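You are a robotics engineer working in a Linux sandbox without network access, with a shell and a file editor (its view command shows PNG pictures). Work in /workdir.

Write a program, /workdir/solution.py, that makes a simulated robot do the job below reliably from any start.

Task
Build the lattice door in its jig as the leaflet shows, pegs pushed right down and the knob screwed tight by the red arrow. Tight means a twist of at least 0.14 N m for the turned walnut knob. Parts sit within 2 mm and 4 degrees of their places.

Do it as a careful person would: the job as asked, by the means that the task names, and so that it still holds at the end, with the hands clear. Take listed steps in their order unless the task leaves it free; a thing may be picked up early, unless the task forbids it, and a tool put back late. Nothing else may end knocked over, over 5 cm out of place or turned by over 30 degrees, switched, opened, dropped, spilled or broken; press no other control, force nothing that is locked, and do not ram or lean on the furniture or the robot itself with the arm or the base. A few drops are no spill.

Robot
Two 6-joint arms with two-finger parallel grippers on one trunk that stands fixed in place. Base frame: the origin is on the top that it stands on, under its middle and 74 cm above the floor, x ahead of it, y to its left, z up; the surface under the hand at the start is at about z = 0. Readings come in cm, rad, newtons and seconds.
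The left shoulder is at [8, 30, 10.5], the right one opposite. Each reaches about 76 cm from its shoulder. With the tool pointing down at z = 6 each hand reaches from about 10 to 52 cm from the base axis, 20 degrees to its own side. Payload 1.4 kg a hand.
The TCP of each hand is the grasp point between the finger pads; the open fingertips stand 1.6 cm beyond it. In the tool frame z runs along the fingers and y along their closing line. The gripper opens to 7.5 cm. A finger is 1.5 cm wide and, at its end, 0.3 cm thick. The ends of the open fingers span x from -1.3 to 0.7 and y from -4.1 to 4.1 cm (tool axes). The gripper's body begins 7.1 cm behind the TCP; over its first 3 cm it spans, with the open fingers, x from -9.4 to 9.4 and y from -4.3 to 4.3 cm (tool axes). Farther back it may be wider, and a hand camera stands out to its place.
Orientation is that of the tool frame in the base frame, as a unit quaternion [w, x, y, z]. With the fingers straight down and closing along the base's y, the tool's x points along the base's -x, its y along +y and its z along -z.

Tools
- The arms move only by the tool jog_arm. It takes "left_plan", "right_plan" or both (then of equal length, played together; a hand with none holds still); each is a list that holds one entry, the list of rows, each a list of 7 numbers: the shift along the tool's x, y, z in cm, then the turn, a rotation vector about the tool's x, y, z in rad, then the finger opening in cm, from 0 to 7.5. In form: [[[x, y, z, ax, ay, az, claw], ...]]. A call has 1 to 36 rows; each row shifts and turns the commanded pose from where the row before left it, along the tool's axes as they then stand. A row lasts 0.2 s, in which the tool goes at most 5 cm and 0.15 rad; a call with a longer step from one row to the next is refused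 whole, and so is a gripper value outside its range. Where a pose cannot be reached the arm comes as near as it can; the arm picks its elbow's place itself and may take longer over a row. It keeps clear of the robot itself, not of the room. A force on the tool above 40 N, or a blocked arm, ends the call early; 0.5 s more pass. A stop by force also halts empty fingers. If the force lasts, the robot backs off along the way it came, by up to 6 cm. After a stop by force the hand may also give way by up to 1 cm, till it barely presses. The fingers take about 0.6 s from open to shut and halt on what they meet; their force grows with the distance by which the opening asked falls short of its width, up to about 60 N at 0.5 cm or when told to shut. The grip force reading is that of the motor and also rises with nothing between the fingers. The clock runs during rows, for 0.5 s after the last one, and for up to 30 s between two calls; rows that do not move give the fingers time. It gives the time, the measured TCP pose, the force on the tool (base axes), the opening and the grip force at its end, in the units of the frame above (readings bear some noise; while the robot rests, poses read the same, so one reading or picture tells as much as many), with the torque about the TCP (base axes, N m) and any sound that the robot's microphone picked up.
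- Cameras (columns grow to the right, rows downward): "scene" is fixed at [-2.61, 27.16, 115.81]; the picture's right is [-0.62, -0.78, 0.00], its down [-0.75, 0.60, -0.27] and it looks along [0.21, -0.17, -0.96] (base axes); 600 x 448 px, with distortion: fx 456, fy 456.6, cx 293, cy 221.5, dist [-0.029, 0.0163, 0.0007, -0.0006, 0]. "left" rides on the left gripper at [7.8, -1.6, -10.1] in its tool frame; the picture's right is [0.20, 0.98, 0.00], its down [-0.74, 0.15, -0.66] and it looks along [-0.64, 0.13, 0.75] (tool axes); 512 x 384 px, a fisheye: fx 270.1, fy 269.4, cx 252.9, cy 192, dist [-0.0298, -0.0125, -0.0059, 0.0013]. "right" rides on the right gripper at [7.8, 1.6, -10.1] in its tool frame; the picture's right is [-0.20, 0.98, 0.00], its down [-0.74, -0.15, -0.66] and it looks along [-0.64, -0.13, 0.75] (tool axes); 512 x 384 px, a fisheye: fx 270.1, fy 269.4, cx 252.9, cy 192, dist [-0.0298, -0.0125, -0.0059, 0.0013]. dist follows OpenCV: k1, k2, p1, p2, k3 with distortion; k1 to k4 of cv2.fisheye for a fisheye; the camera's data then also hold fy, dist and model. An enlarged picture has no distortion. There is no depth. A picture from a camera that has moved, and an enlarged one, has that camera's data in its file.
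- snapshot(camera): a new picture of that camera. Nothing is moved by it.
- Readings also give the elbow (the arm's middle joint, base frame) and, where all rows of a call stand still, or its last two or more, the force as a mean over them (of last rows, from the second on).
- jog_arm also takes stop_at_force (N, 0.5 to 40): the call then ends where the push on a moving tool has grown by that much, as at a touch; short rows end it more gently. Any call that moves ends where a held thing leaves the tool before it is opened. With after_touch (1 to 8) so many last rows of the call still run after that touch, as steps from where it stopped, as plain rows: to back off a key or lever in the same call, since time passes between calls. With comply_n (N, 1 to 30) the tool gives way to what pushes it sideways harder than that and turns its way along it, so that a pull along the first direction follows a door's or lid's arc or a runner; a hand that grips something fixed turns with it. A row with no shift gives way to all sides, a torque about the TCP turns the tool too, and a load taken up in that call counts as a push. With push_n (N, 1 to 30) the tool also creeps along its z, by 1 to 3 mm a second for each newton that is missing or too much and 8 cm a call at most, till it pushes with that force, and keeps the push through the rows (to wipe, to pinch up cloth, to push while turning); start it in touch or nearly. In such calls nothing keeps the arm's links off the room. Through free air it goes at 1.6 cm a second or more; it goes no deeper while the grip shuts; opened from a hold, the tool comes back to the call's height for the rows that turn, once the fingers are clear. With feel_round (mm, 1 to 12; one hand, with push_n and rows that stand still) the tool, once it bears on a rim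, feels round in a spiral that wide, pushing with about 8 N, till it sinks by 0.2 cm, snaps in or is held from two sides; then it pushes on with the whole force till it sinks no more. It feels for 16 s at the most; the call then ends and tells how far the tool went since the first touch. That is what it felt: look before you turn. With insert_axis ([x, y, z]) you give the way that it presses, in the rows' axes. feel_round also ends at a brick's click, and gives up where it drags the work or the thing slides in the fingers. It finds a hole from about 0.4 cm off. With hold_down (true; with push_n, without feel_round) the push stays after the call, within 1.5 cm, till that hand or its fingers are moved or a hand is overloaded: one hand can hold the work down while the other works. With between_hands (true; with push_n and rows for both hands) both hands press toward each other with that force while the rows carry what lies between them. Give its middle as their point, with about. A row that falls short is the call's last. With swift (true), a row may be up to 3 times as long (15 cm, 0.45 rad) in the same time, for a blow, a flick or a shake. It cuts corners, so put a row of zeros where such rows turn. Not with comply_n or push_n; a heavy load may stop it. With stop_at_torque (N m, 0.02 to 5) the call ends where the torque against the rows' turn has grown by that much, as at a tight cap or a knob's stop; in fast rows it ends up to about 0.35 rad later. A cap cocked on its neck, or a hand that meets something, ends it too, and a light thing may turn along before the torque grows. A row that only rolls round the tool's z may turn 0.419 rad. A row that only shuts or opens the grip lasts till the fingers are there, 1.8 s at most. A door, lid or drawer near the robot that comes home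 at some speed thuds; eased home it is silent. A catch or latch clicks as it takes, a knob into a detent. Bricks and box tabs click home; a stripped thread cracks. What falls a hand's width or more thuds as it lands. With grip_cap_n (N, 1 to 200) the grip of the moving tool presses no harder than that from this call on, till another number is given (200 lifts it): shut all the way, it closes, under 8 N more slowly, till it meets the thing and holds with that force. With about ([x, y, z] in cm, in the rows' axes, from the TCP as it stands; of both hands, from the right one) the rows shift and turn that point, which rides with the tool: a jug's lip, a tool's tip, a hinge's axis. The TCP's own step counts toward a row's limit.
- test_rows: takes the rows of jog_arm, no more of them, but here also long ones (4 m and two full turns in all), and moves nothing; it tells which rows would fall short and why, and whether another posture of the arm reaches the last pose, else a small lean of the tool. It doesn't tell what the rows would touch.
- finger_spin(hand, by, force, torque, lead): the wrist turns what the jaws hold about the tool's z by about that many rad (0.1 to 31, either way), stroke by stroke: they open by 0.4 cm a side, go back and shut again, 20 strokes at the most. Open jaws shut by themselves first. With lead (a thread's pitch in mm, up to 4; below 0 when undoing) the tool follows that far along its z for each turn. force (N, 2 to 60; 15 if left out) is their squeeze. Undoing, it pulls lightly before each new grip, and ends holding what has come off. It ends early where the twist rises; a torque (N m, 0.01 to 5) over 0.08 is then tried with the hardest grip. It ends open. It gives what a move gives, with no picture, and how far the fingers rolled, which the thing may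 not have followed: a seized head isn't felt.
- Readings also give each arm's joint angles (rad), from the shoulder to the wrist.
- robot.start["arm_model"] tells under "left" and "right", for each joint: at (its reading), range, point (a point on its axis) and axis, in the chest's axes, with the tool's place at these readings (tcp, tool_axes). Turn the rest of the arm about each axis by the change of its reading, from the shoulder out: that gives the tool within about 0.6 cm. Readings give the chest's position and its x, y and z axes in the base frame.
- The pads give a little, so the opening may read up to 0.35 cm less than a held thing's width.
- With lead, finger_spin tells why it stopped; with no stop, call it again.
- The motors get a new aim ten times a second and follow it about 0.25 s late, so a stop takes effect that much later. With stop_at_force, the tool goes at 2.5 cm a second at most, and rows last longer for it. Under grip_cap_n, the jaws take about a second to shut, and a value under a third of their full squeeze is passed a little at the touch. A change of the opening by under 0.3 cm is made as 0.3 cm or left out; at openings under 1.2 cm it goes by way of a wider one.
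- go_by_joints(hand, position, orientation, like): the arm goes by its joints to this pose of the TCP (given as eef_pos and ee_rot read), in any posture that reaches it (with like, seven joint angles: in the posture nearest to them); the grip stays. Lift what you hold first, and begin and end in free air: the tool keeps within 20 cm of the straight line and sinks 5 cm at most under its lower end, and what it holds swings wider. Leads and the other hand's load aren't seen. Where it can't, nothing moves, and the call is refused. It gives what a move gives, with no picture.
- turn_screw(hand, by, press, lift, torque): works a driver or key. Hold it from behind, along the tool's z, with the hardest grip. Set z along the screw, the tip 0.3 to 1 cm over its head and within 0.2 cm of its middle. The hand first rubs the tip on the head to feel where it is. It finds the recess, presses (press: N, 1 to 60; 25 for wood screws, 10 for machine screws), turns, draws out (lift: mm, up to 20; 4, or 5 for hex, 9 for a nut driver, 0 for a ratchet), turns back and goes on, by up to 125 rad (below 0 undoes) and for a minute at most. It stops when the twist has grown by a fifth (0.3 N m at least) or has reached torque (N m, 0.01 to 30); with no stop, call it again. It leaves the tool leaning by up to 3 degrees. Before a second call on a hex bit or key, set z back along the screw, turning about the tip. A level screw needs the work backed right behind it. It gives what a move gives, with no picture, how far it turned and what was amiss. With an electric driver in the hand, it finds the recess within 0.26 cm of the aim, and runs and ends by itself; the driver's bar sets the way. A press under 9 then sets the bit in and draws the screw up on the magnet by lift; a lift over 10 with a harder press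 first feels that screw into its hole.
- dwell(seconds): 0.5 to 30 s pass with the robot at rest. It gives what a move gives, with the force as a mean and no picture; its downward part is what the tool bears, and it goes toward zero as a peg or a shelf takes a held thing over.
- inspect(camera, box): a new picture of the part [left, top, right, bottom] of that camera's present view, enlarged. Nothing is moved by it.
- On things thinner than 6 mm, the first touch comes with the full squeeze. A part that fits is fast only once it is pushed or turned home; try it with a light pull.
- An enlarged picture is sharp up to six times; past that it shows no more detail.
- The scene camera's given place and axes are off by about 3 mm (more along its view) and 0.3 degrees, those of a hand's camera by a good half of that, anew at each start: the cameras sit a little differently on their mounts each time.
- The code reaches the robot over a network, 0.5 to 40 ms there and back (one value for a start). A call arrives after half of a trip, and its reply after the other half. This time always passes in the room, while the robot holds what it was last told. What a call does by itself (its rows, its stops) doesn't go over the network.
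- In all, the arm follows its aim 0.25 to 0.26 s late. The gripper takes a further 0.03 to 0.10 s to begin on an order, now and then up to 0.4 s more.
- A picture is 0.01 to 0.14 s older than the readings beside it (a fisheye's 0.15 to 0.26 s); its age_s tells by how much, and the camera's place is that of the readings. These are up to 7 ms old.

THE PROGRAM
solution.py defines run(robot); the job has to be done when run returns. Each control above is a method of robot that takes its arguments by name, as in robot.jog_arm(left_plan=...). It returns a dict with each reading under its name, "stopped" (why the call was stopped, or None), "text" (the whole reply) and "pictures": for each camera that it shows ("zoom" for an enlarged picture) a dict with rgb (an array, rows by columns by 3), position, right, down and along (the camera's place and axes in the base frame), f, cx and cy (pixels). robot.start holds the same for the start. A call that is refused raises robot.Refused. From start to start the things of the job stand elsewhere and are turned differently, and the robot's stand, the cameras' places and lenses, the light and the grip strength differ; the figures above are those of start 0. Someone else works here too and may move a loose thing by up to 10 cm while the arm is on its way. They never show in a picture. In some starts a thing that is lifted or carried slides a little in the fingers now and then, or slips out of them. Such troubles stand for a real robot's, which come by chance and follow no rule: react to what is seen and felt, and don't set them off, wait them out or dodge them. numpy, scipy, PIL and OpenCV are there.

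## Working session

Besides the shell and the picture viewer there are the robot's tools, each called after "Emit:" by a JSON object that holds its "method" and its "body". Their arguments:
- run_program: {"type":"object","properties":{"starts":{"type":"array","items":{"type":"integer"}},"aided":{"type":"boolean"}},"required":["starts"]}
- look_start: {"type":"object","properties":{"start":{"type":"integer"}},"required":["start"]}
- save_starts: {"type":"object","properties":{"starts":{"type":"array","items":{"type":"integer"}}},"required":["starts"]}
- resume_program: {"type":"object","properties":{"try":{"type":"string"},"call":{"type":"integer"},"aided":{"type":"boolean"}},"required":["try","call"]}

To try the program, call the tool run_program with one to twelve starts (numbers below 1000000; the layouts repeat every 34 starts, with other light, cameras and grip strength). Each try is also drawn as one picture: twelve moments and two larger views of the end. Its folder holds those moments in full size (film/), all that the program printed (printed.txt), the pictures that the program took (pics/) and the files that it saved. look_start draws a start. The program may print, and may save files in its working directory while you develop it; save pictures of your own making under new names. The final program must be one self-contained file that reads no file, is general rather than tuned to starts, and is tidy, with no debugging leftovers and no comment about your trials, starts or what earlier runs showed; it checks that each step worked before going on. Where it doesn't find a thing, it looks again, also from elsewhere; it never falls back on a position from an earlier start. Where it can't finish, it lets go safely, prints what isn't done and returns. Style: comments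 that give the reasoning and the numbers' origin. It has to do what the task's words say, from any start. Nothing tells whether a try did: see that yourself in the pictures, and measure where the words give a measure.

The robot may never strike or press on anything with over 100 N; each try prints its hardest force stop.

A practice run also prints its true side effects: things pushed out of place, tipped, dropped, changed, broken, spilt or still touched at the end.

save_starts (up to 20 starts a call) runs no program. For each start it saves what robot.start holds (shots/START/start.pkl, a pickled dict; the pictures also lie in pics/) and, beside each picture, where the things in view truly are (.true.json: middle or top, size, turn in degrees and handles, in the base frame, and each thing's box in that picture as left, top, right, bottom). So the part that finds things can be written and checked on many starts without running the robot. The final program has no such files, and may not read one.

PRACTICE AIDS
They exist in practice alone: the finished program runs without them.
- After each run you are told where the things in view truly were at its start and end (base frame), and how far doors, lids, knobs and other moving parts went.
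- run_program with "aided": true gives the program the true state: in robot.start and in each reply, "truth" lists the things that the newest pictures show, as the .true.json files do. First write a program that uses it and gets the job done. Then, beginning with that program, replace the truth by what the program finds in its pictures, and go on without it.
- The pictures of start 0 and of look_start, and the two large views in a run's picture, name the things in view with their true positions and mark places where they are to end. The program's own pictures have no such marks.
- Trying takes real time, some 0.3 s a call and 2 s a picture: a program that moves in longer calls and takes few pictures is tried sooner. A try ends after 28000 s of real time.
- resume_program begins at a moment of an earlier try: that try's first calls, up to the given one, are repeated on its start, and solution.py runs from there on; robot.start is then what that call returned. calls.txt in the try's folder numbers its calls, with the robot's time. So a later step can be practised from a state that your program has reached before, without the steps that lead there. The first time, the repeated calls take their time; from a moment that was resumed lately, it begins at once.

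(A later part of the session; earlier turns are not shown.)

```bash
cd /workdir; ls runs | tail -8; wc -l parts/*; cat lg.sh lg2.sh; for s in 0 8 14 22; do echo == $s; grep -n "SPIN\|SHORT\|SYNC\|TROUBLE\|review\|STOP\|NOPLAN\|attempt\|RRT" runs/031_start$s/log.txt | cut -c1-400; done
```

```text
029_start13
029_start2
029_start7
030_start2
031_start0
031_start14
031_start22
031_start8
   107 parts/00_head.py
    86 parts/10_shapes.py
   211 parts/15_things.py
   250 parts/20_vision.py
   344 parts/30_arm.py
   204 parts/40_bench.py
   471 parts/50_survey.py
   160 parts/60_handling.py
   146 parts/70_plan.py
   236 parts/80_fitting.py
   101 parts/90_job.py
  2316 total
#!/bin/bash
# lg.sh run [extra exclude regex]
cat runs/$1*/log.txt | grep -v "sight\|width\|  hold\|grasp miss\|align\|^ *[0-9]* cal\|^ *[0-9]* id\|round\|${2:-zzzz}" | sed 's/  */ /g;s/\[ /[/g;s/ \]/]/g' | cut -c1-${W:-150}
#!/bin/bash
# lg2.sh run start-regex include-regex n
awk "/$2/{f=1} f" runs/$1*/log.txt | grep "$3" | sed 's/  */ /g;s/\[ /[/g;s/ \]/]/g;s/ sd .*//' | cut -c1-${W:-130} | head -${4:-80}
== 0
16:  27   SYNC right [ 0.043 -0.13  -0.134 -0.025 -0.408 -0.406]
17:  35   SYNC left [ 0.13   0.195 -0.019 -0.245  0.084  0.693]
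22:  69   SYNC right [-0.028 -0.028  0.092  0.197 -0.388 -0.436]
28:  87   SYNC right [ 0.026 -0.01  -0.127 -0.424 -0.401 -0.463]
30:  92   SYNC right [ 0.05  -0.023 -0.147 -0.484 -0.22  -0.339]
32:  97   SYNC right [ 0.106 -0.05  -0.057  0.342  0.193  0.455]
34: 103   SYNC right [ 0.028 -0.05   0.117  0.356 -0.506 -0.275]
46: 132   SYNC left [ 0.152 -0.047  0.191  0.024  0.784  0.134]
66: 185   SHORT right [ 1.156 -0.191  1.853  0.796  0.293  0.392] : row 10 (row 10: the arm would meet the other arm; short by 1.8 cm and 0.035 rad)
67: 185   SYNC right [ 0.876 -5.745 -0.204  5.368  3.938  2.003]
69: 186   attempt 0 [ 1 -1  1] [0. 0. 0. 0. 0. 0.]
88: 201   SHORT left [-0.849  0.042  2.079  1.001 -0.051  0.763] : row 3 (row 3: the arm would meet the other arm; short by 0.7 cm and 0.0 rad)
89: 202   SHORT right [ 1.304 -0.144  1.817  0.721  0.333  0.438] : row 1 (row 1: the arm would meet the other arm; short by 1.4 cm and 0.017 rad)
90: 202   SYNC right [ -0.005  34.16   -4.33  -24.635 -31.733 -37.133]
91: 204   SYNC left [ 0.091 -0.079 -0.201  0.138 -0.621  0.262]
92: 206   SYNC left [ 0.128  0.001  0.253 -0.111  0.757 -0.011]
93: 209   review 0.47 883 1 [[-0.4, -0.5, -0.1], [-0.4, -0.5, -0.0]]
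102: 219   attempt 0 [ 1 -1  1] [0. 0. 0. 0. 0. 0.]
122: 242   review 0.68 842 1 [[-0.3, -0.4, 0.0], [-1.1, -0.4, 0.1]]
131: 255   attempt 0 [1 1 1] [0. 0. 0. 0. 0. 0.]
150: 277   SYNC left [-0.013  0.012 -0.012  0.237 -0.228 -0.486]
152: 280   review 0.59 644 1 [[1.2, -0.0, -0.3], [1.2, 0.7, -0.5]]
161: 291   attempt 0 [1 1 1] [0. 0. 0. 0. 0. 0.]
181: 315   review 0.59 522 1 [[-0.1, -0.2, 0.1], [-0.1, -0.0, 0.4]]
192: 327   SYNC right [-0.203  0.01  -0.044  0.169 -0.273  0.559]
214: 371   SPIN 657.9 7.47 [ 0.223  0.239 -0.025] fingers rolled: 1.745|strokes: 3
215: 395   SPIN 720.4 7.47 [ 0.115  0.182 -0.215] fingers rolled: 3.142|strokes: 3
216: 415   STOP left the grip shut on nothing
217: 415   SPIN 786.4 0.02 [0.078 0.293 3.077] fingers rolled: 1.047|strokes: 1|stopped: the grip shut on nothing
218: 417   STOP left the jaws are shut, and hold nothing
219: 417   SPIN 788.5 0.02 [0.078 0.293 3.077] fingers rolled: 0.0|strokes: 0|stopped: the jaws are shut, and hold nothing
220: 418   STOP left the jaws are shut, and hold nothing
221: 418   SPIN 790.5 0.02 [0.078 0.293 3.077] fingers rolled: 0.0|strokes: 0|stopped: the jaws are shut, and hold nothing
222: 419   STOP left the jaws are shut, and hold nothing
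223: 419   SPIN 792.5 0.02 [0.078 0.293 3.077] fingers rolled: 0.0|strokes: 0|stopped: the jaws are shut, and hold nothing
226: 427   review 0.49 199 1 [[-0.9, 0.6, 6.2], [-1.0, 0.5, 5.0]]
227: 427 TROUBLE the knob is not home
228: 428   SYNC left [-0.019 -0.025 -0.062 -0.075  0.317 -0.548]
232: 458   SYNC left [ 0.005  0.106  0.116 -0.677  0.018  0.008]
236: 480 TROUBLE no knob was to be had
238: 483   SYNC left [-0.128 -0.093 -0.048  0.207 -0.302  0.524]
253: 508   SYNC left [-0.055 -0.042 -0.001 -0.092 -0.181  0.553]
== 8
12:  18   SYNC right [-0.085  0.079  0.103 -0.162  0.433 -0.448]
36: 110   SYNC right [ 0.086 -0.304 -0.279 -0.077  0.066 -0.087]
45: 142   SYNC left [ 0.178 -0.048  0.248  0.048  0.492  0.435]
57: 163   attempt 0 [ 1 -1  1] [0. 0. 0. 0. 0. 0.]
76: 183   review 0.52 609 1 [[0.7, 0.3, -0.4], [0.3, 0.3, -0.2]]
85: 194   attempt 0 [ 1 -1  1] [0. 0. 0. 0. 0. 0.]
105: 218   review 0.58 767 1 [[0.7, 0.6, -0.4], [0.4, 0.6, 0.0]]
113: 228   SYNC left [ 0.067 -0.041 -0.091  0.322  0.228 -0.439]
122: 244   SYNC right [ 0.104  0.137 -0.217  0.383  0.5    0.359]
124: 244   attempt 0 [1 1 1] [0. 0. 0. 0. 0. 0.]
144: 269   review 0.55 718 1 [[0.5, -1.0, -0.2], [0.4, -0.6, -0.1]]
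153: 281   attempt 0 [1 1 1] [0. 0. 0. 0. 0. 0.]
177: 315   SYNC left [-0.149 -0.074 -0.066 -0.434 -0.269 -0.277]
180: 317   review 0.52 388 1 [[0.2, -0.8, -0.5], [0.2, -0.9, -0.4]]
183: 319   SHORT right [-0.104 -0.574  2.349  1.325  0.006 -0.606] : row 6 (row 6: the arm would meet the robot's body; short by 1.0 cm and 0.07 rad)
184: 319   SYNC right [-1.787 -0.261 -2.584  1.819 -2.843 10.63 ]
185: 319 TROUBLE it found no way there; nothing moved
187: 320   SYNC right [-1.773 -0.249 -2.574  1.803 -2.826 10.635]
188: 320 TROUBLE it found no way there; nothing moved
190: 321   SYNC right [-1.773 -0.249 -2.574  1.803 -2.825 10.635]
191: 321 TROUBLE it found no way there; nothing moved
193: 323   SYNC right [ 1.143 -0.734 -3.12   4.3    0.413 10.128]
217: 360   SYNC left [-0.201 -0.023 -0.126 -0.313 -0.265  0.467]
231: 379   SYNC right [-0.104 -0.05   0.034  0.361 -0.366 -0.371]
== 14
15:  23   SYNC right [0.018 0.081 0.169 0.03  0.233 0.57 ]
17:  39   SYNC left [-0.03  -0.104  0.219  0.54  -0.153  0.311]
37: 115   SYNC right [ 0.213  0.093  0.23  -0.13   0.792 -0.391]
43: 132   SYNC left [ 0.116  0.009  0.053  0.467  0.082 -0.335]
51: 156   SYNC left [ 0.276  0.107  0.289 -0.533  0.221  0.205]
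57: 180   SYNC right [-0.019 -0.071  0.006  0.051 -0.281 -0.678]
58: 184   SYNC left [-0.215 -0.422  0.061  0.017 -0.106 -0.117]
69: 217   attempt 0 [ 1 -1  1] [0. 0. 0. 0. 0. 0.]
88: 236   SYNC left [-0.172 -0.034  0.048 -0.154 -0.211  0.541]
89: 238   SYNC left [ 0.223 -0.157  0.2   -0.028  0.585  0.109]
90: 240   review 0.47 852 1 [[1.7, 0.2, -0.3], [0.2, 0.2, 0.1]]
99: 251   attempt 0 [ 1 -1  1] [0. 0. 0. 0. 0. 0.]
119: 273   review 0.69 1191 1 [[0.8, 0.5, -0.1], [0.7, 0.5, -0.2]]
128: 286   attempt 0 [1 1 1] [0. 0. 0. 0. 0. 0.]
148: 309   review 0.55 766 1 [[0.1, -0.8, -0.1], [0.1, -1.2, -0.0]]
156: 319   SYNC left [0.117 0.206 0.325 0.035 0.238 0.202]
158: 322   attempt 0 [1 1 1] [0. 0. 0. 0. 0. 0.]
173: 338   attempt 1 [-1  1  1] [ 0.004  0.008 -0.027 -0.036  0.022 -0.108]
194: 361   review 0.53 384 1 [[0.5, 0.9, -1.9], [0.5, 1.1, -1.4]]
195: 361 TROUBLE the rail is not home
202: 399 TROUBLE no rail was to be had
203: 402   SYNC right [-0.036  0.156 -0.057  0.321 -0.084  0.477]
207: 434 TROUBLE no rail was to be had
238: 495   SPIN 907.1 7.45 [-0.514 -0.376 -0.999] the left forearm leant on something, up to 7 N|fingers rolled: 3.857|strokes: 5
239: 498   STOP left the wrist has no room to roll
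240: 498   SPIN 912.5 2.61 [-0.461 -0.611 -1.066] fingers rolled: 0.0|strokes: 0|stopped: the wrist has no room to roll
241: 499   STOP left the wrist has no room to roll
242: 499   SPIN 914.6 2.61 [-0.461 -0.611 -1.066] fingers rolled: 0.0|strokes: 0|stopped: the wrist has no room to roll
243: 501   STOP left the wrist has no room to roll
244: 501   SPIN 916.6 2.58 [-0.471 -0.649 -1.066] fingers rolled: 0.0|strokes: 0|stopped: the wrist has no room to roll
245: 502   STOP left the wrist has no room to roll
246: 502   SPIN 918.7 2.58 [-0.474 -0.639 -1.067] fingers rolled: 0.0|strokes: 0|stopped: the wrist has no room to roll
247: 503   STOP left the wrist has no room to roll
248: 503   SPIN 920.8 2.58 [-0.474 -0.639 -1.067] fingers rolled: 0.0|strokes: 0|stopped: the wrist has no room to roll
249: 504   SHORT left [-0.828 -0.243  2.287  1.079 -0.009  2.043] : row 3 (row 3: the arm would meet the other arm; short by 0.9 cm and 0.0 rad)
250: 505   SYNC right [-0.001 -0.37  -0.368  0.603 -0.387  0.287]
251: 509   SYNC left [ 0.114 -0.12  -0.253 -0.529 -0.122 -0.407]
253: 511   review 0.50 188 1 [[-1.5, -0.0, 4.8], [-1.5, -0.1, 4.9]]
254: 511 TROUBLE the knob is not home
258: 524   SYNC left [-0.137 -0.1    0.015  0.353 -0.001  0.767]
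260: 555   SYNC left [-0.047  0.229  0.076 -0.458 -0.531  0.182]
263: 558 TROUBLE no knob was to be had
279: 586   SYNC left [-0.234 -0.144  0.105 -0.092 -0.181  0.553]
280: 587   SYNC right [-0.226 -0.206 -0.588  0.015  0.236 -0.361]
286: 595   SYNC right [-0.034 -0.115  0.059  0.437  0.253  0.428]
== 22
5:   7   SYNC left [ 0.123  0.025 -0.066 -0.295  0.248  0.454]
9:  12   SHORT left [ 0.125 -0.647  2.566  0.711  0.375  0.569] : row 8 (row 8: the arm would meet the robot's body; short by 0.5 cm and 0.087 rad)
10:  12   SYNC left [-0.574  4.999 -2.413  9.395  8.681 48.32 ]
12:  16   SYNC right [-0.167 -0.155  0.602  0.516 -0.267  0.112]
15:  20   SYNC right [ 0.068  0.15   0.209 -0.312 -0.136  0.472]
20:  26   SYNC right [-0.193 -0.29  -0.225 -0.145  0.138 -0.355]
22:  32   SYNC right [-0.327 -0.161  0.151  0.139 -0.073  0.566]
23:  51   SYNC left [ 0.419 -0.105 -0.229  0.23   0.105  0.117]
24:  54   SYNC left [ 0.102 -0.043  0.209 -0.454  0.039  0.404]
27:  60   SYNC right [-0.018  0.069 -0.    -0.228  0.544  0.072]
29:  64   SYNC right [-0.043  0.053 -0.234 -0.252 -0.496 -0.204]
33:  78   SYNC right [ 0.082  0.013  0.182 -0.055  0.535 -0.302]
35:  83   SYNC right [-0.074  0.03   0.012  0.598  0.282  0.328]
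43: 110   SYNC right [ 0.05  -0.083 -0.032 -0.3   -0.215 -0.44 ]
46: 114   SYNC right [-0.074 -0.101  0.209  0.529 -0.042  0.29 ]
49: 118   SYNC right [ 0.324 -0.309  0.241  0.263  0.359  0.295]
51: 123   SYNC right [-0.01   0.06  -0.102 -0.489  0.195 -0.298]
76: 187   SYNC left [ 0.069  0.113  0.025  0.03  -0.316 -0.579]
78: 190   attempt 0 [ 1 -1  1] [0. 0. 0. 0. 0. 0.]
103: 209   attempt 1 [-1 -1  1] [ 0.111  0.033  0.093  0.224 -0.065  0.01 ]
118: 222   attempt 2 [ 1 -1  1] [ 0.088  0.149  0.004 -0.062  0.164  0.179]
167: 258   attempt 3 [-1 -1  1] [ 0.067  0.061 -0.044  0.45  -0.107 -0.214]
182: 271   attempt 4 [ 1 -1  1] [-0.053  0.179  0.006  0.08  -0.063  0.169]
243: 326   review 0.67 611 1 [[-0.7, -0.2, -0.2], [-0.3, -0.2, 0.1]]
252: 338   attempt 0 [ 1 -1  1] [0. 0. 0. 0. 0. 0.]
272: 359   review 0.61 625 1 [[1.0, 0.5, -0.7], [0.7, 0.5, -0.3]]
280: 367   SYNC left [-0.211 -0.124  0.404  0.339 -0.021  0.261]
281: 370   SYNC right [ 0.089 -0.044 -0.193  0.429  0.077  0.442]
283: 370   attempt 0 [1 1 1] [0. 0. 0. 0. 0. 0.]
298: 384   attempt 1 [-1  1  1] [ 0.063 -0.002 -0.083 -0.147  0.36   0.156]
313: 398   attempt 2 [1 1 1] [-0.071 -0.002 -0.119 -0.037 -0.025 -0.136]
328: 412   attempt 3 [-1  1  1] [-0.06   0.136 -0.068 -0.116  0.429  0.218]
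343: 426   attempt 4 [1 1 1] [ 0.047  0.116  0.204 -0.141 -0.337 -0.084]
363: 447   review 0.62 536 1 [[0.6, 0.1, -0.3], [0.5, -0.7, -0.0]]
380: 470   attempt 0 [1 1 1] [0. 0. 0. 0. 0. 0.]
395: 484   attempt 1 [-1  1  1] [0.045 0.223 0.113 0.043 0.251 0.092]
410: 496   attempt 2 [1 1 1] [-0.052  0.03   0.097  0.047  0.386  0.023]
425: 509   attempt 3 [-1  1  1] [ 0.018  0.26   0.191 -0.087 -0.055  0.118]
445: 528   review 0.55 483 1 [[0.8, -1.2, -0.1], [0.8, -0.4, 0.1]]
448: 530   SHORT right [ 1.57  -0.533  2.391  1.183 -0.022 -0.707] : row 19 (row 19: the arm would meet the robot's body; short by 0.4 cm and 0.052 rad)
449: 530   SYNC right [ 1.086 -0.728 -0.652  1.351  0.068 11.041]
450: 530 TROUBLE it found no way there; nothing moved
452: 531   SYNC right [ 1.256 -0.75  -0.874  1.02   0.053 10.766]
453: 531 TROUBLE it found no way there; nothing moved
455: 533   SYNC right [-1.166 -1.063 -1.026 -2.046 -0.832  9.91 ]
478: 560   SYNC right [ 0.016 -0.26  -0.081 -0.084  0.076  0.581]
512: 613   SHORT right [ 1.518 -0.296  2.527 -0.008 -0.069  0.048] : row 26 (row 26: the arm would meet the robot's body; short by 0.9 cm and 0.035 rad)
513: 613   SYNC right [ 0.279 -0.87  -0.1    0.906  0.918  2.106]
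514: 614 TROUBLE it found no way there; nothing moved
516: 616   SYNC right [-0.014 -0.79  -0.216  0.961  0.733  2.286]
517: 616 TROUBLE it found no way there; nothing moved
519: 618   SYNC right [-0.069 -1.013 -0.333  1.138  0.472  2.459]
520: 618 TROUBLE it found no way there; nothing moved
522: 620   SYNC right [-0.135 -0.882 -0.045  0.744  0.74   2.214]
523: 620 TROUBLE it found no way there; nothing moved
525: 622   SYNC right [ 0.056 -0.26  -0.074  1.262  1.222  1.145]
```

```bash
cd /workdir; cat parts/00_head* parts/10_* parts/15_*
```

```text
"""Build the lattice door in its jig.

The arms' readings are degrees off and the joints of the door have about half a millimetre of play, so the
work is guided by sight: models of the jig and of the parts are fitted to the edges in enlarged pictures.
The jig tells where a hand truly is, the fit of a held part tells how it sits in the fingers, and the hand
is moved till the part stands over its place. Lengths are in cm, angles in rad; a pose is a 4 x 4 matrix.
"""
import collections
import itertools
import math

import cv2
import numpy as np
from scipy.linalg import block_diag
from scipy.spatial import ConvexHull
from scipy.spatial.distance import cdist
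from scipy.spatial.transform import Rotation

# ---------------------------------------------------------------------------------------------- geometry

X, Y, Z = np.eye(3)


def unit(v):
    return v / (np.linalg.norm(v, axis=-1, keepdims=True) + 1e-12)


def rot(vector):
    return cv2.Rodrigues(np.asarray(vector, float))[0]


def rotvec(matrix):
    return Rotation.from_matrix(matrix).as_rotvec()


def swung(a, b):
    """The shortest turn from one direction to another."""
    return rot(unit(np.cross(a, b)) * math.atan2(np.linalg.norm(np.cross(a, b)), a @ b))


def pose(place=(0, 0, 0), axes=None):
    result = np.eye(4)
    result[:3, 3] = place
    if axes is not None:
        result[:3, :3] = axes
    return result


def turned(vector):
    return pose(axes=rot(vector))


def inv(a):
    return pose(-a[:3, :3].T @ a[:3, 3], a[:3, :3].T)


def apply(a, points):
    return np.asarray(points, float) @ a[:3, :3].T + a[:3, 3]


def shifted(a, by):
    return pose(by) @ a


def twist(six):
    """A small motion, given as three shifts and three turns, as a pose."""
    return pose(six[:3], rot(six[3:]))


def untwist(a):
    return np.concatenate([a[:3, 3], rotvec(a[:3, :3])])


def spread(frame, deviations):
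    """The covariance of a twist that has these standard deviations in a frame, as seen outside that frame."""
    axes = frame[:3, :3]
    carry = np.block([[axes, np.cross(frame[:3, 3], axes.T).T], [0 * axes, axes]]) * deviations
    return carry @ carry.T


def blend(a, b, share):
    """The pose that lies this share of the straight way from a to b."""
    axes = a[:3, :3] @ rot(share * rotvec(a[:3, :3].T @ b[:3, :3]))
    return pose(a[:3, 3] + share * (b[:3, 3] - a[:3, 3]), axes)


def gap(a, b):
    """The distance and the angle between two poses."""
    cosine = (np.sum(a[:3, :3] * b[:3, :3]) - 1) / 2
    return float(np.linalg.norm(a[:3, 3] - b[:3, 3])), math.acos(min(1.0, max(-1.0, cosine)))


def line(start, end, step):
    """Poses along the straight way, at most a step (and 0.04 rad for each cm of it) apart."""
    distance, angle = gap(start, end)
    count = max(1, math.ceil(max(distance / step, angle / min(0.13, 0.04 * step + 0.01))))
    return [blend(start, end, (k + 1) / count) for k in range(count)]


def heading(vector):
    return math.atan2(vector[1], vector[0])


def wrap(angle):
    return (angle + math.pi) % (2 * math.pi) - math.pi


# ------------------------------------------------------------------------------------------------ shapes

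MAT, BLACK, BLUE, PLY, BEECH, CHERRY, WALNUT, MAPLE, WHITE, BRASS, OTHER = range(11)


class Block:
    """A convex piece of one material: its corners, its faces' planes and its edges."""

    def __init__(self, corners, material):
        hull = ConvexHull(corners)
        self.corners, self.material = hull.points[hull.vertices], material
        self.planes = hull.equations[np.unique(np.round(hull.equations, 5) + 0.0, axis=0, return_index=True)[1]]
        self.edges = []
        for i, (triangle, beside) in enumerate(zip(hull.simplices, hull.neighbors)):
            for k, j in enumerate(beside):
                one, other = hull.equations[i, :3], hull.equations[j, :3]
                if j > i and one @ other < 0.99999:
                    self.edges.append((*hull.points[np.delete(triangle, k)], one, other))

    def depth(self, points):
        """How far points lie inside (negative outside)."""
        return -(points @ self.planes[:, :3].T + self.planes[:, 3]).max(axis=-1)


def box(xs, ys, zs, material):
    return Block(list(itertools.product(xs, ys, zs)), material)


def lathe(profile, material, at=(0, 0)):
    """A round piece about an upright axis, from (radius, height) pairs."""
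    angles = np.arange(24) * math.pi / 12
    return Block([(at[0] + r * math.cos(a), at[1] + r * math.sin(a), z) for r, z in profile for a in angles], material)


def ring(x, y, z, radius):
    angles = np.arange(13) * math.pi / 6
    radius *= 1.025  # the middles of the twelve chords then lie on the circle
    return [(x + radius * math.cos(a), y + radius * math.sin(a), z) for a in angles]


class Shape:
    """A rigid union of blocks, with sample points along the edges that show and along marks on top faces."""

    def __init__(self, blocks, marks=(), spacing=0.3):
        self.blocks = blocks
        corners = np.vstack([b.corners for b in blocks])
        self.low, self.high = corners.min(axis=0), corners.max(axis=0)
        self.radius = np.linalg.norm(corners, axis=1).max()
        most = max(len(b.planes) for b in blocks)
        self.planes = np.array([np.resize(b.planes, (most, 4)) for b in blocks])
        lines = [(*edge, b.material) for b in blocks for edge in b.edges]
        lines += [(np.array(a), np.array(b), Z, Z, OTHER) for mark in marks for a, b in zip(mark, mark[1:])]
        rows = []
        for a, b, one, other, material in lines:
            length = np.linalg.norm(b - a)
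            count = max(math.ceil(length / spacing), 2 if length > 0.35 else 1)
            for share in (np.arange(count) + 0.5) / count:
                rows.append([*(a + share * (b - a)), *(b - a) / count, *one, *other, material])
        rows = np.array(rows)
        points, one, other = rows[:, :3], rows[:, 6:9], rows[:, 9:12]
        # An edge that lies within the union, or on a face that runs on into the next block, does not show.
        covered = [self.depth(points + 0.01 * (a - 0.5 * b)) > 0 for a, b in ((one, other), (other, one))]
        hollow = self.depth(points + 0.01 * (one + other)) > 0
        mark = rows[:, 12] == OTHER
        keep = mark | ~(covered[0] | covered[1]) | (hollow & (covered[0] != covered[1]))
        self.rows, self.hollow = rows[keep], (hollow | mark)[keep]
        self.hollow_face = np.where(covered[0][:, None], other, one)[keep]
        self.smooth = (np.sum(one * other, axis=1) > 0.5)[keep] & ~self.hollow

    def depth(self, points):
        return -(points @ self.planes[..., :3].transpose(0, 2, 1) + self.planes[:, None, :, 3]).max(axis=2).min(axis=0)

    def hides(self, eye, points, margin):
        """Which points (in the shape's frame) lie behind the shape, grown by a margin, as seen from eye."""
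        rays = points - eye
        with np.errstate(divide="ignore", invalid="ignore"):
            a, b = (self.low - margin - eye) / rays, (self.high + margin - eye) / rays
            hidden = np.maximum(np.minimum(a, b).max(axis=1), 0) < np.minimum(np.maximum(a, b).min(axis=1), 1)
            if hidden.any():
                slope = self.planes[..., :3] @ rays[hidden].T
                cross = (margin - self.planes[..., 3] - self.planes[..., :3] @ eye)[..., None] / slope
                enter, leave = np.where(slope < 0, cross, 0).max(axis=1), np.where(slope >= 0, cross, 1).min(axis=1)
                hidden[hidden] = (np.maximum(enter, 0) < np.minimum(leave, 1)).any(axis=0)
        return hidden


# ------------------------------------------------------------------------------- the jig and the parts
# All sizes were measured in enlarged pictures of the things themselves.

BOARD = 1.2  # the jig's board, on which the door lies
STOP_X, STOP_Y = 9.935, 12.435  # inner faces of the jig's corner stops
ARROW = [(-10.3, 0, BOARD), (-12.11, 1.21, BOARD), (-12.11, -1.21, BOARD), (-10.3, 0, BOARD)]
CORNERS = list(itertools.product((-1, 1), repeat=2))


def jig_shape():
    blocks = [box((-12.5, 12.5), (-15, 15), (0, BOARD), PLY),
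              box((-6.936, 6.936), (-9.44, 9.44), (BOARD, BOARD + 0.39), BLUE)]
    for a, b in CORNERS:
        for xs, ys in (((-3.99, 0.856), (0, 0.856)), ((0, 0.856), (-3.99, 0))):
            blocks.append(box(a * np.add(STOP_X, xs), b * np.add(STOP_Y, ys), (BOARD, BOARD + 0.54), BEECH))
    return Shape(blocks, [ARROW] + [ring(a * 11.41, b * 13.92, BOARD, 0.4) for a, b in CORNERS], spacing=0.53)


def teeth(half_length, notches, width):
    """The stretches of a part's length that are left between its notches."""
    ends = [-half_length] + [x + side * width / 2 for x in notches for side in (-1, 1)] + [half_length]
    return list(zip(ends[::2], ends[1::2]))


def member_shape(half_length, lap_side, notches, studded=False, d=(2.635, 1.3, 0.8, 0.56, 0.6, 0.43, 1.3, 0.3, 0.4)):
    """A stile (its end laps below, lap_side -1) or a rail (laps above), with blind notches toward +y."""
    lap, half_width, half_height, notch, deep, hole, inset, stud, floor = d
    shoulder, back = half_length - lap, half_width - deep
    width, height = (-half_width, half_width), (-half_height, half_height)
    blocks = [box((-shoulder, shoulder), (-half_width, back), height, CHERRY),
              box((-shoulder, shoulder), (back, half_width), (-half_height, -floor), CHERRY)]
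    blocks += [box(xs, (back, half_width), (-floor, half_height), CHERRY) for xs in teeth(shoulder, notches, notch)]
    blocks += [box((end * shoulder, end * half_length), width, (0, lap_side * half_height), CHERRY) for end in (-1, 1)]
    if studded:
        blocks.append(lathe([(stud, half_height), (stud, 1.5), (stud - 0.1, 1.6)], BRASS))
    top = max(0, lap_side * half_height)
    return Shape(blocks, [ring(end * (half_length - inset), 0, top, hole) for end in (-1, 1)])


def bar_shape(half_length, notch_side, notches, d=(0.25, 0.6, 0.56, -0.02)):
    """A lattice bar, halved from above (notch_side 1) or from below (-1) where the other bars cross it."""
    half_width, half_height, notch, floor = d
    width = (-half_width, half_width)
    blocks = [box((-half_length, half_length), width, (notch_side * floor, -notch_side * half_height), MAPLE)]
    blocks += [box(xs, width, (notch_side * floor, notch_side * half_height), MAPLE)
               for xs in teeth(half_length, notches, notch)]
    return Shape(blocks)


def brace_shape(d=(3.15, 0.2, 0.6, 0.2)):
    """A corner brace, both ends pointed at a right angle."""
    half_length, half_width, half_height, point = d
    return Shape([Block([(a * (half_length - point * abs(b)), b * half_width, c * half_height)
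                         for a, c in CORNERS for b in (-1, 0, 1)], WALNUT)], spacing=0.2)


def peg_shape(d=(0.4, 1.4, 0.1, 0.14)):
    radius, half, ease, rise = d
    return Shape([lathe([(radius - ease, -half), (radius, rise - half), (radius, half - rise), (radius - ease, half)],
                        WALNUT)], spacing=0.15)


def knob_shape():
    return Shape([lathe([(0.91, -1.25), (0.91, -0.98), (0.7, -0.34)], WALNUT),
                  lathe([(0.7, -0.34), (1.4, 0.2), (1.4, 1.07), (1.28, 1.25)], WALNUT)], spacing=0.2)


def tray_shape(d=(11.16, 13.46, 0.9, -2.6, 10.52, 1.2, 1.92, 1.22, 6.6, 3.59, 6.8, 0.66, 0.58, 0.44)):
    """The parts board with its block for pegs and its low combs."""
    x, y, top, near, far, side, high, comb, long, inner, outer, slot, slit, hole = d
    blocks = [box((-x, x), (-y, y), (0, top), PLY), box((near, far), (-12 - side, -12 + side), (top, high), BEECH)]
    for rows, middle, spans in (((long,), 6, teeth(7.2, (-6, -3, 0, 3, 6), slot)),
                                ((inner, outer), -6.1, teeth(2.8, (-1.6, 1.6), slit))):
        blocks += [box((a * row - 0.5, a * row + 0.5), np.add(middle, ys), (top, comb), BEECH)
                   for row in rows for a in (-1, 1) for ys in spans]
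    return Shape(blocks, [ring(at, -12, high, hole) for at in (-1, 2.3, 5.6, 8.9)], spacing=0.53)


JIG, TRAY = jig_shape(), tray_shape()

DOWN = np.diag([-1.0, 1, -1])  # the tool's axes with the fingers straight down
TIP_CORNERS = np.array([(0.7, 0, 1.6), (-0.45, 0, 1.6)])
# The tool's pose in a part's frame, and the width between the pads. A grip that comes askew squares the part up
# as it shuts, and so turns into another grip (after).
Grip = collections.namedtuple("Grip", "cost tool width after", defaults=(None,))
LEANS = np.arange(-0.8, 0.61, 0.2)  # below 0 the camera goes down; beyond these, it or the palm meets the bench


def fingers_at(lean, x, floor, flip=0):
    """The tool pointing down but for a lean, its lowest tip corner at the floor and its pads' middle over x."""
    axes = rot(flip * math.pi * Z) @ DOWN @ rot(lean * Y)
    corners, pad = TIP_CORNERS @ axes.T, axes @ (0, 0, 1.1)
    return pose((x - pad[0], -pad[1], floor - corners[:, 2].min()), axes)


class Kind:
    """A kind of part: its shape, the poses in which it looks the same (twins), and the ways to hold it, each
    of which stands for its twins too. A long part lies along its x and a round one along its z; +z is up in
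    the door."""

    def __init__(self, name, shape, half, turns=1, reversible=False):
        self.name, self.shape, self.half = name, shape, np.array(half)
        self.material, self.round = shape.blocks[0].material, turns > 2
        self.twins = np.array([turned(2 * math.pi * k / turns * Z) @ turned(end * math.pi * X)
                               for k in range(turns) for end in range(1 + reversible)])
        faces, flips = range(2 if reversible else 4), range(3 - turns)
        # The ways in which it can lie along a heading. On its side, the knob's slim foot sinks by 0.33 rad.
        if self.round:
            rests = [turned(angle * Y) for angle in ((0, math.pi / 2) if reversible else (0, 1.24, -1.24, math.pi))]
        else:
            rests = [turned(flip * math.pi * Z) @ turned(face * math.pi / 2 * X) for flip in flips for face in faces]
        corners = np.vstack([block.corners for block in shape.blocks if block.material != BRASS])
        self.rests = [shifted(rest, -apply(rest, corners)[:, 2].min() * Z) for rest in rests]
        self.grips = sorted(self.round_grips() if self.round else self.long_grips(faces, flips), key=lambda grip: grip.cost)
        self.last_resorts = [] if self.round else list(self.awkward_grips(faces, flips))
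        r = self.half.min()
        self.spheres = np.array([(*place, r) for place in itertools.product(
            *(np.linspace(r - h, h - r, math.ceil((h - r) / max(r, 0.4) / 0.7) + 1) for h in self.half))])

    def section(self, face):
        """With this face up: the turn that brings it there, the half width and height, and the height for the
        fingertips, which stay 0.2 cm above the underside if they can."""
        width, height = self.half[1:][::-1 if face % 2 else 1]
        return turned(face * math.pi / 2 * X), width, height, max(0.2 - height, height - 1.05) if height > 0.3 else 0.03 - height

    def long_grips(self, faces, flips):
        """Across any face, anywhere short of the ends."""
        for face, flip, share, lean in itertools.product(faces, flips, np.linspace(-0.7, 0.7, 13 if self.half[0] > 5 else 7), LEANS):
            turn, width, _, floor = self.section(face)
            # The camera sees only what lies ahead of the fingers, so it is better to have a little more there.
            cost = 3 * abs(lean) + 3 * abs(share + 0.1 * (2 * flip - 1))
            yield Grip(cost, turn @ fingers_at(lean, share * self.half[0], floor, flip), 2 * width)

    def awkward_grips(self, faces, flips):
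        """For a part that lies far off or close beside something, and only to bring it elsewhere: a bar by its very
        end, a brace from end to end, or any part with the hand canted about it, one fingertip near the ground."""
        for face, flip, lean in itertools.product(faces, flips, LEANS):
            turn, width, height, floor = self.section(face)
            if self.half[0] < 3.5:
                for aside in (-0.3, 0, 0.3):
                    tool = turned(math.pi / 2 * Z) @ fingers_at(lean, aside * width / 0.6, floor)
                    yield Grip(3 + 3 * abs(lean) + abs(aside), turn @ tool, 2 * self.half[0] - 0.1)
            elif self.half[1] < 0.3:
                for x in (0.8 - self.half[0], self.half[0] - 0.8):
                    yield Grip(3 + 3 * abs(lean), turn @ fingers_at(lean, x, floor, flip), 2 * width)
            for share, cant in itertools.product((-0.7, -0.35, 0, 0.35, 0.7), (-0.6, -0.4, -0.2, 0.2, 0.4, 0.6)):
                askew = 2 * width * math.cos(cant) + 0.8 * abs(math.sin(cant))
                tips = max(floor, 0.03 - height + (askew / 2 + 0.9) * abs(math.sin(cant)))
                if tips < height - 0.4:
                    square = fingers_at(lean, share * self.half[0], 0, flip)
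                    tool = pose((0, (height - tips) * math.tan(cant) / 2, tips), rot(cant * X)) @ square
                    cost = 3 + 3 * math.hypot(lean, 1.3 * cant) + abs(share)
                    yield Grip(cost, turn @ tool, askew, Grip(cost, turn @ shifted(square, tips * Z), 2 * width))

    def round_grips(self):
        """By the upper end: from above, and from the side for a part that lies. Taken with a lean of 0.84 rad to
        one side, it stands when the hand leans by 0.73 rad to the other."""
        radius, height = self.half[1:]
        for lean in LEANS[1:]:
            yield Grip(3 * abs(lean), fingers_at(lean, 0, height - 1.05), 2 * radius)
        for flip, lean in itertools.product((0, 1), np.arange(-0.84, 0.6, 0.14)):
            tool = fingers_at(lean, 0.55 - height, max(0.03 - radius, -0.8), flip)
            yield Grip(1 + 3 * abs(lean), turned(math.pi / 2 * Y) @ tool, 2 * radius)

    def rest_of(self, where):
        """The rest that has the same side up as this pose."""
        return max(self.rests, key=lambda rest: ((rest @ self.twins)[:, 2, :3] @ where[2, :3]).max())

    def turns_left(self, where):
        """How many quarter turns a pose is from upright."""
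        return round(math.acos(np.clip((where @ self.twins)[:, 2, 2].max(), -1, 1)) / (math.pi / 2))


STUDDED = Kind("studded stile", member_shape(12.35, -1, (-5, 0, 5), True), (12.35, 1.3, 0.8))
PLAIN = Kind("plain stile", member_shape(12.35, -1, (-5, 0, 5)), (12.35, 1.3, 0.8))
RAIL = Kind("rail", member_shape(9.85, 1, (-2.5, 2.5)), (9.85, 1.3, 0.8))
LONG = Kind("long bar", bar_shape(10.3, 1, (-5, 0, 5)), (10.3, 0.25, 0.6), 2)
SHORT = Kind("short bar", bar_shape(7.8, -1, (-2.5, 2.5)), (7.8, 0.25, 0.6), 2)
BRACE = Kind("brace", brace_shape(), (3.15, 0.2, 0.6), 2, True)
PEG = Kind("peg", peg_shape(), (0.4, 0.4, 1.4), 24, True)
KNOB = Kind("knob", knob_shape(), (1.4, 1.4, 1.25), 24)
KINDS = [STUDDED, PLAIN, RAIL, LONG, SHORT, BRACE, PEG, KNOB]


class Slot:
    """A part's place in the jig's frame. Each guide (slot, x, y, axes) names an earlier part that it has to
    meet at that point, along those axes."""

    def __init__(self, kind, x, y, height, yaw=0.0, guides=()):
        self.kind, self.pose, self.guides = kind, pose((x, y, BOARD + height), rot(yaw * math.pi * Z)), guides


def leaflet():
    """The leaflet's steps, each a list of slots whose order is free. The red arrow lies toward -x."""
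    stiles = {a: Slot(kind, a * 8.55, 0, 0.8, a / 2) for a, kind in ((-1, STUDDED), (1, PLAIN))}
    rails = {b: Slot(RAIL, 0, b * 11.05, 0.8, (b + 1) / 2, [(stiles[a], a * 8.55, b * 11.05, "xy") for a in stiles])
             for b in (-1, 1)}
    pegs = [Slot(PEG, a * 8.55, b * 11.05, 1.4, 0, [(rails[b], a * 8.55, b * 11.05, "xy")]) for a, b in CORNERS]
    longs = {a: Slot(LONG, a * 2.5, 0, 1.0, 0.5, [(rails[b], a * 2.5, b * 10, "xy") for b in rails]) for a in (-1, 1)}
    shorts = {b: Slot(SHORT, 0, b * 5, 1.0, 0, [(stiles[a], a * 7.5, b * 5, "xy") for a in stiles]
                      + [(longs[a], a * 2.5, b * 5, "xy") for a in longs]) for b in (0, -1, 1)}
    braces = [Slot(BRACE, a * 5, b * 7.5, 1.0, -a * b / 4,
                   [(longs[a], a * 2.75, b * 9.75, "x"), (rails[b], a * 2.75, b * 9.75, "y"),
                    (stiles[a], a * 7.25, b * 5.25, "x"), (shorts[b], a * 7.25, b * 5.25, "y")]) for a, b in CORNERS]
    knob = Slot(KNOB, -8.55, 0, 2.85, 0, [(stiles[-1], -8.55, 0, "xy")])
    return [[stiles[-1]], [stiles[1]], list(rails.values()), pegs, list(longs.values()), list(shorts.values()),
            braces, [knob]]


STEPS = leaflet()
```

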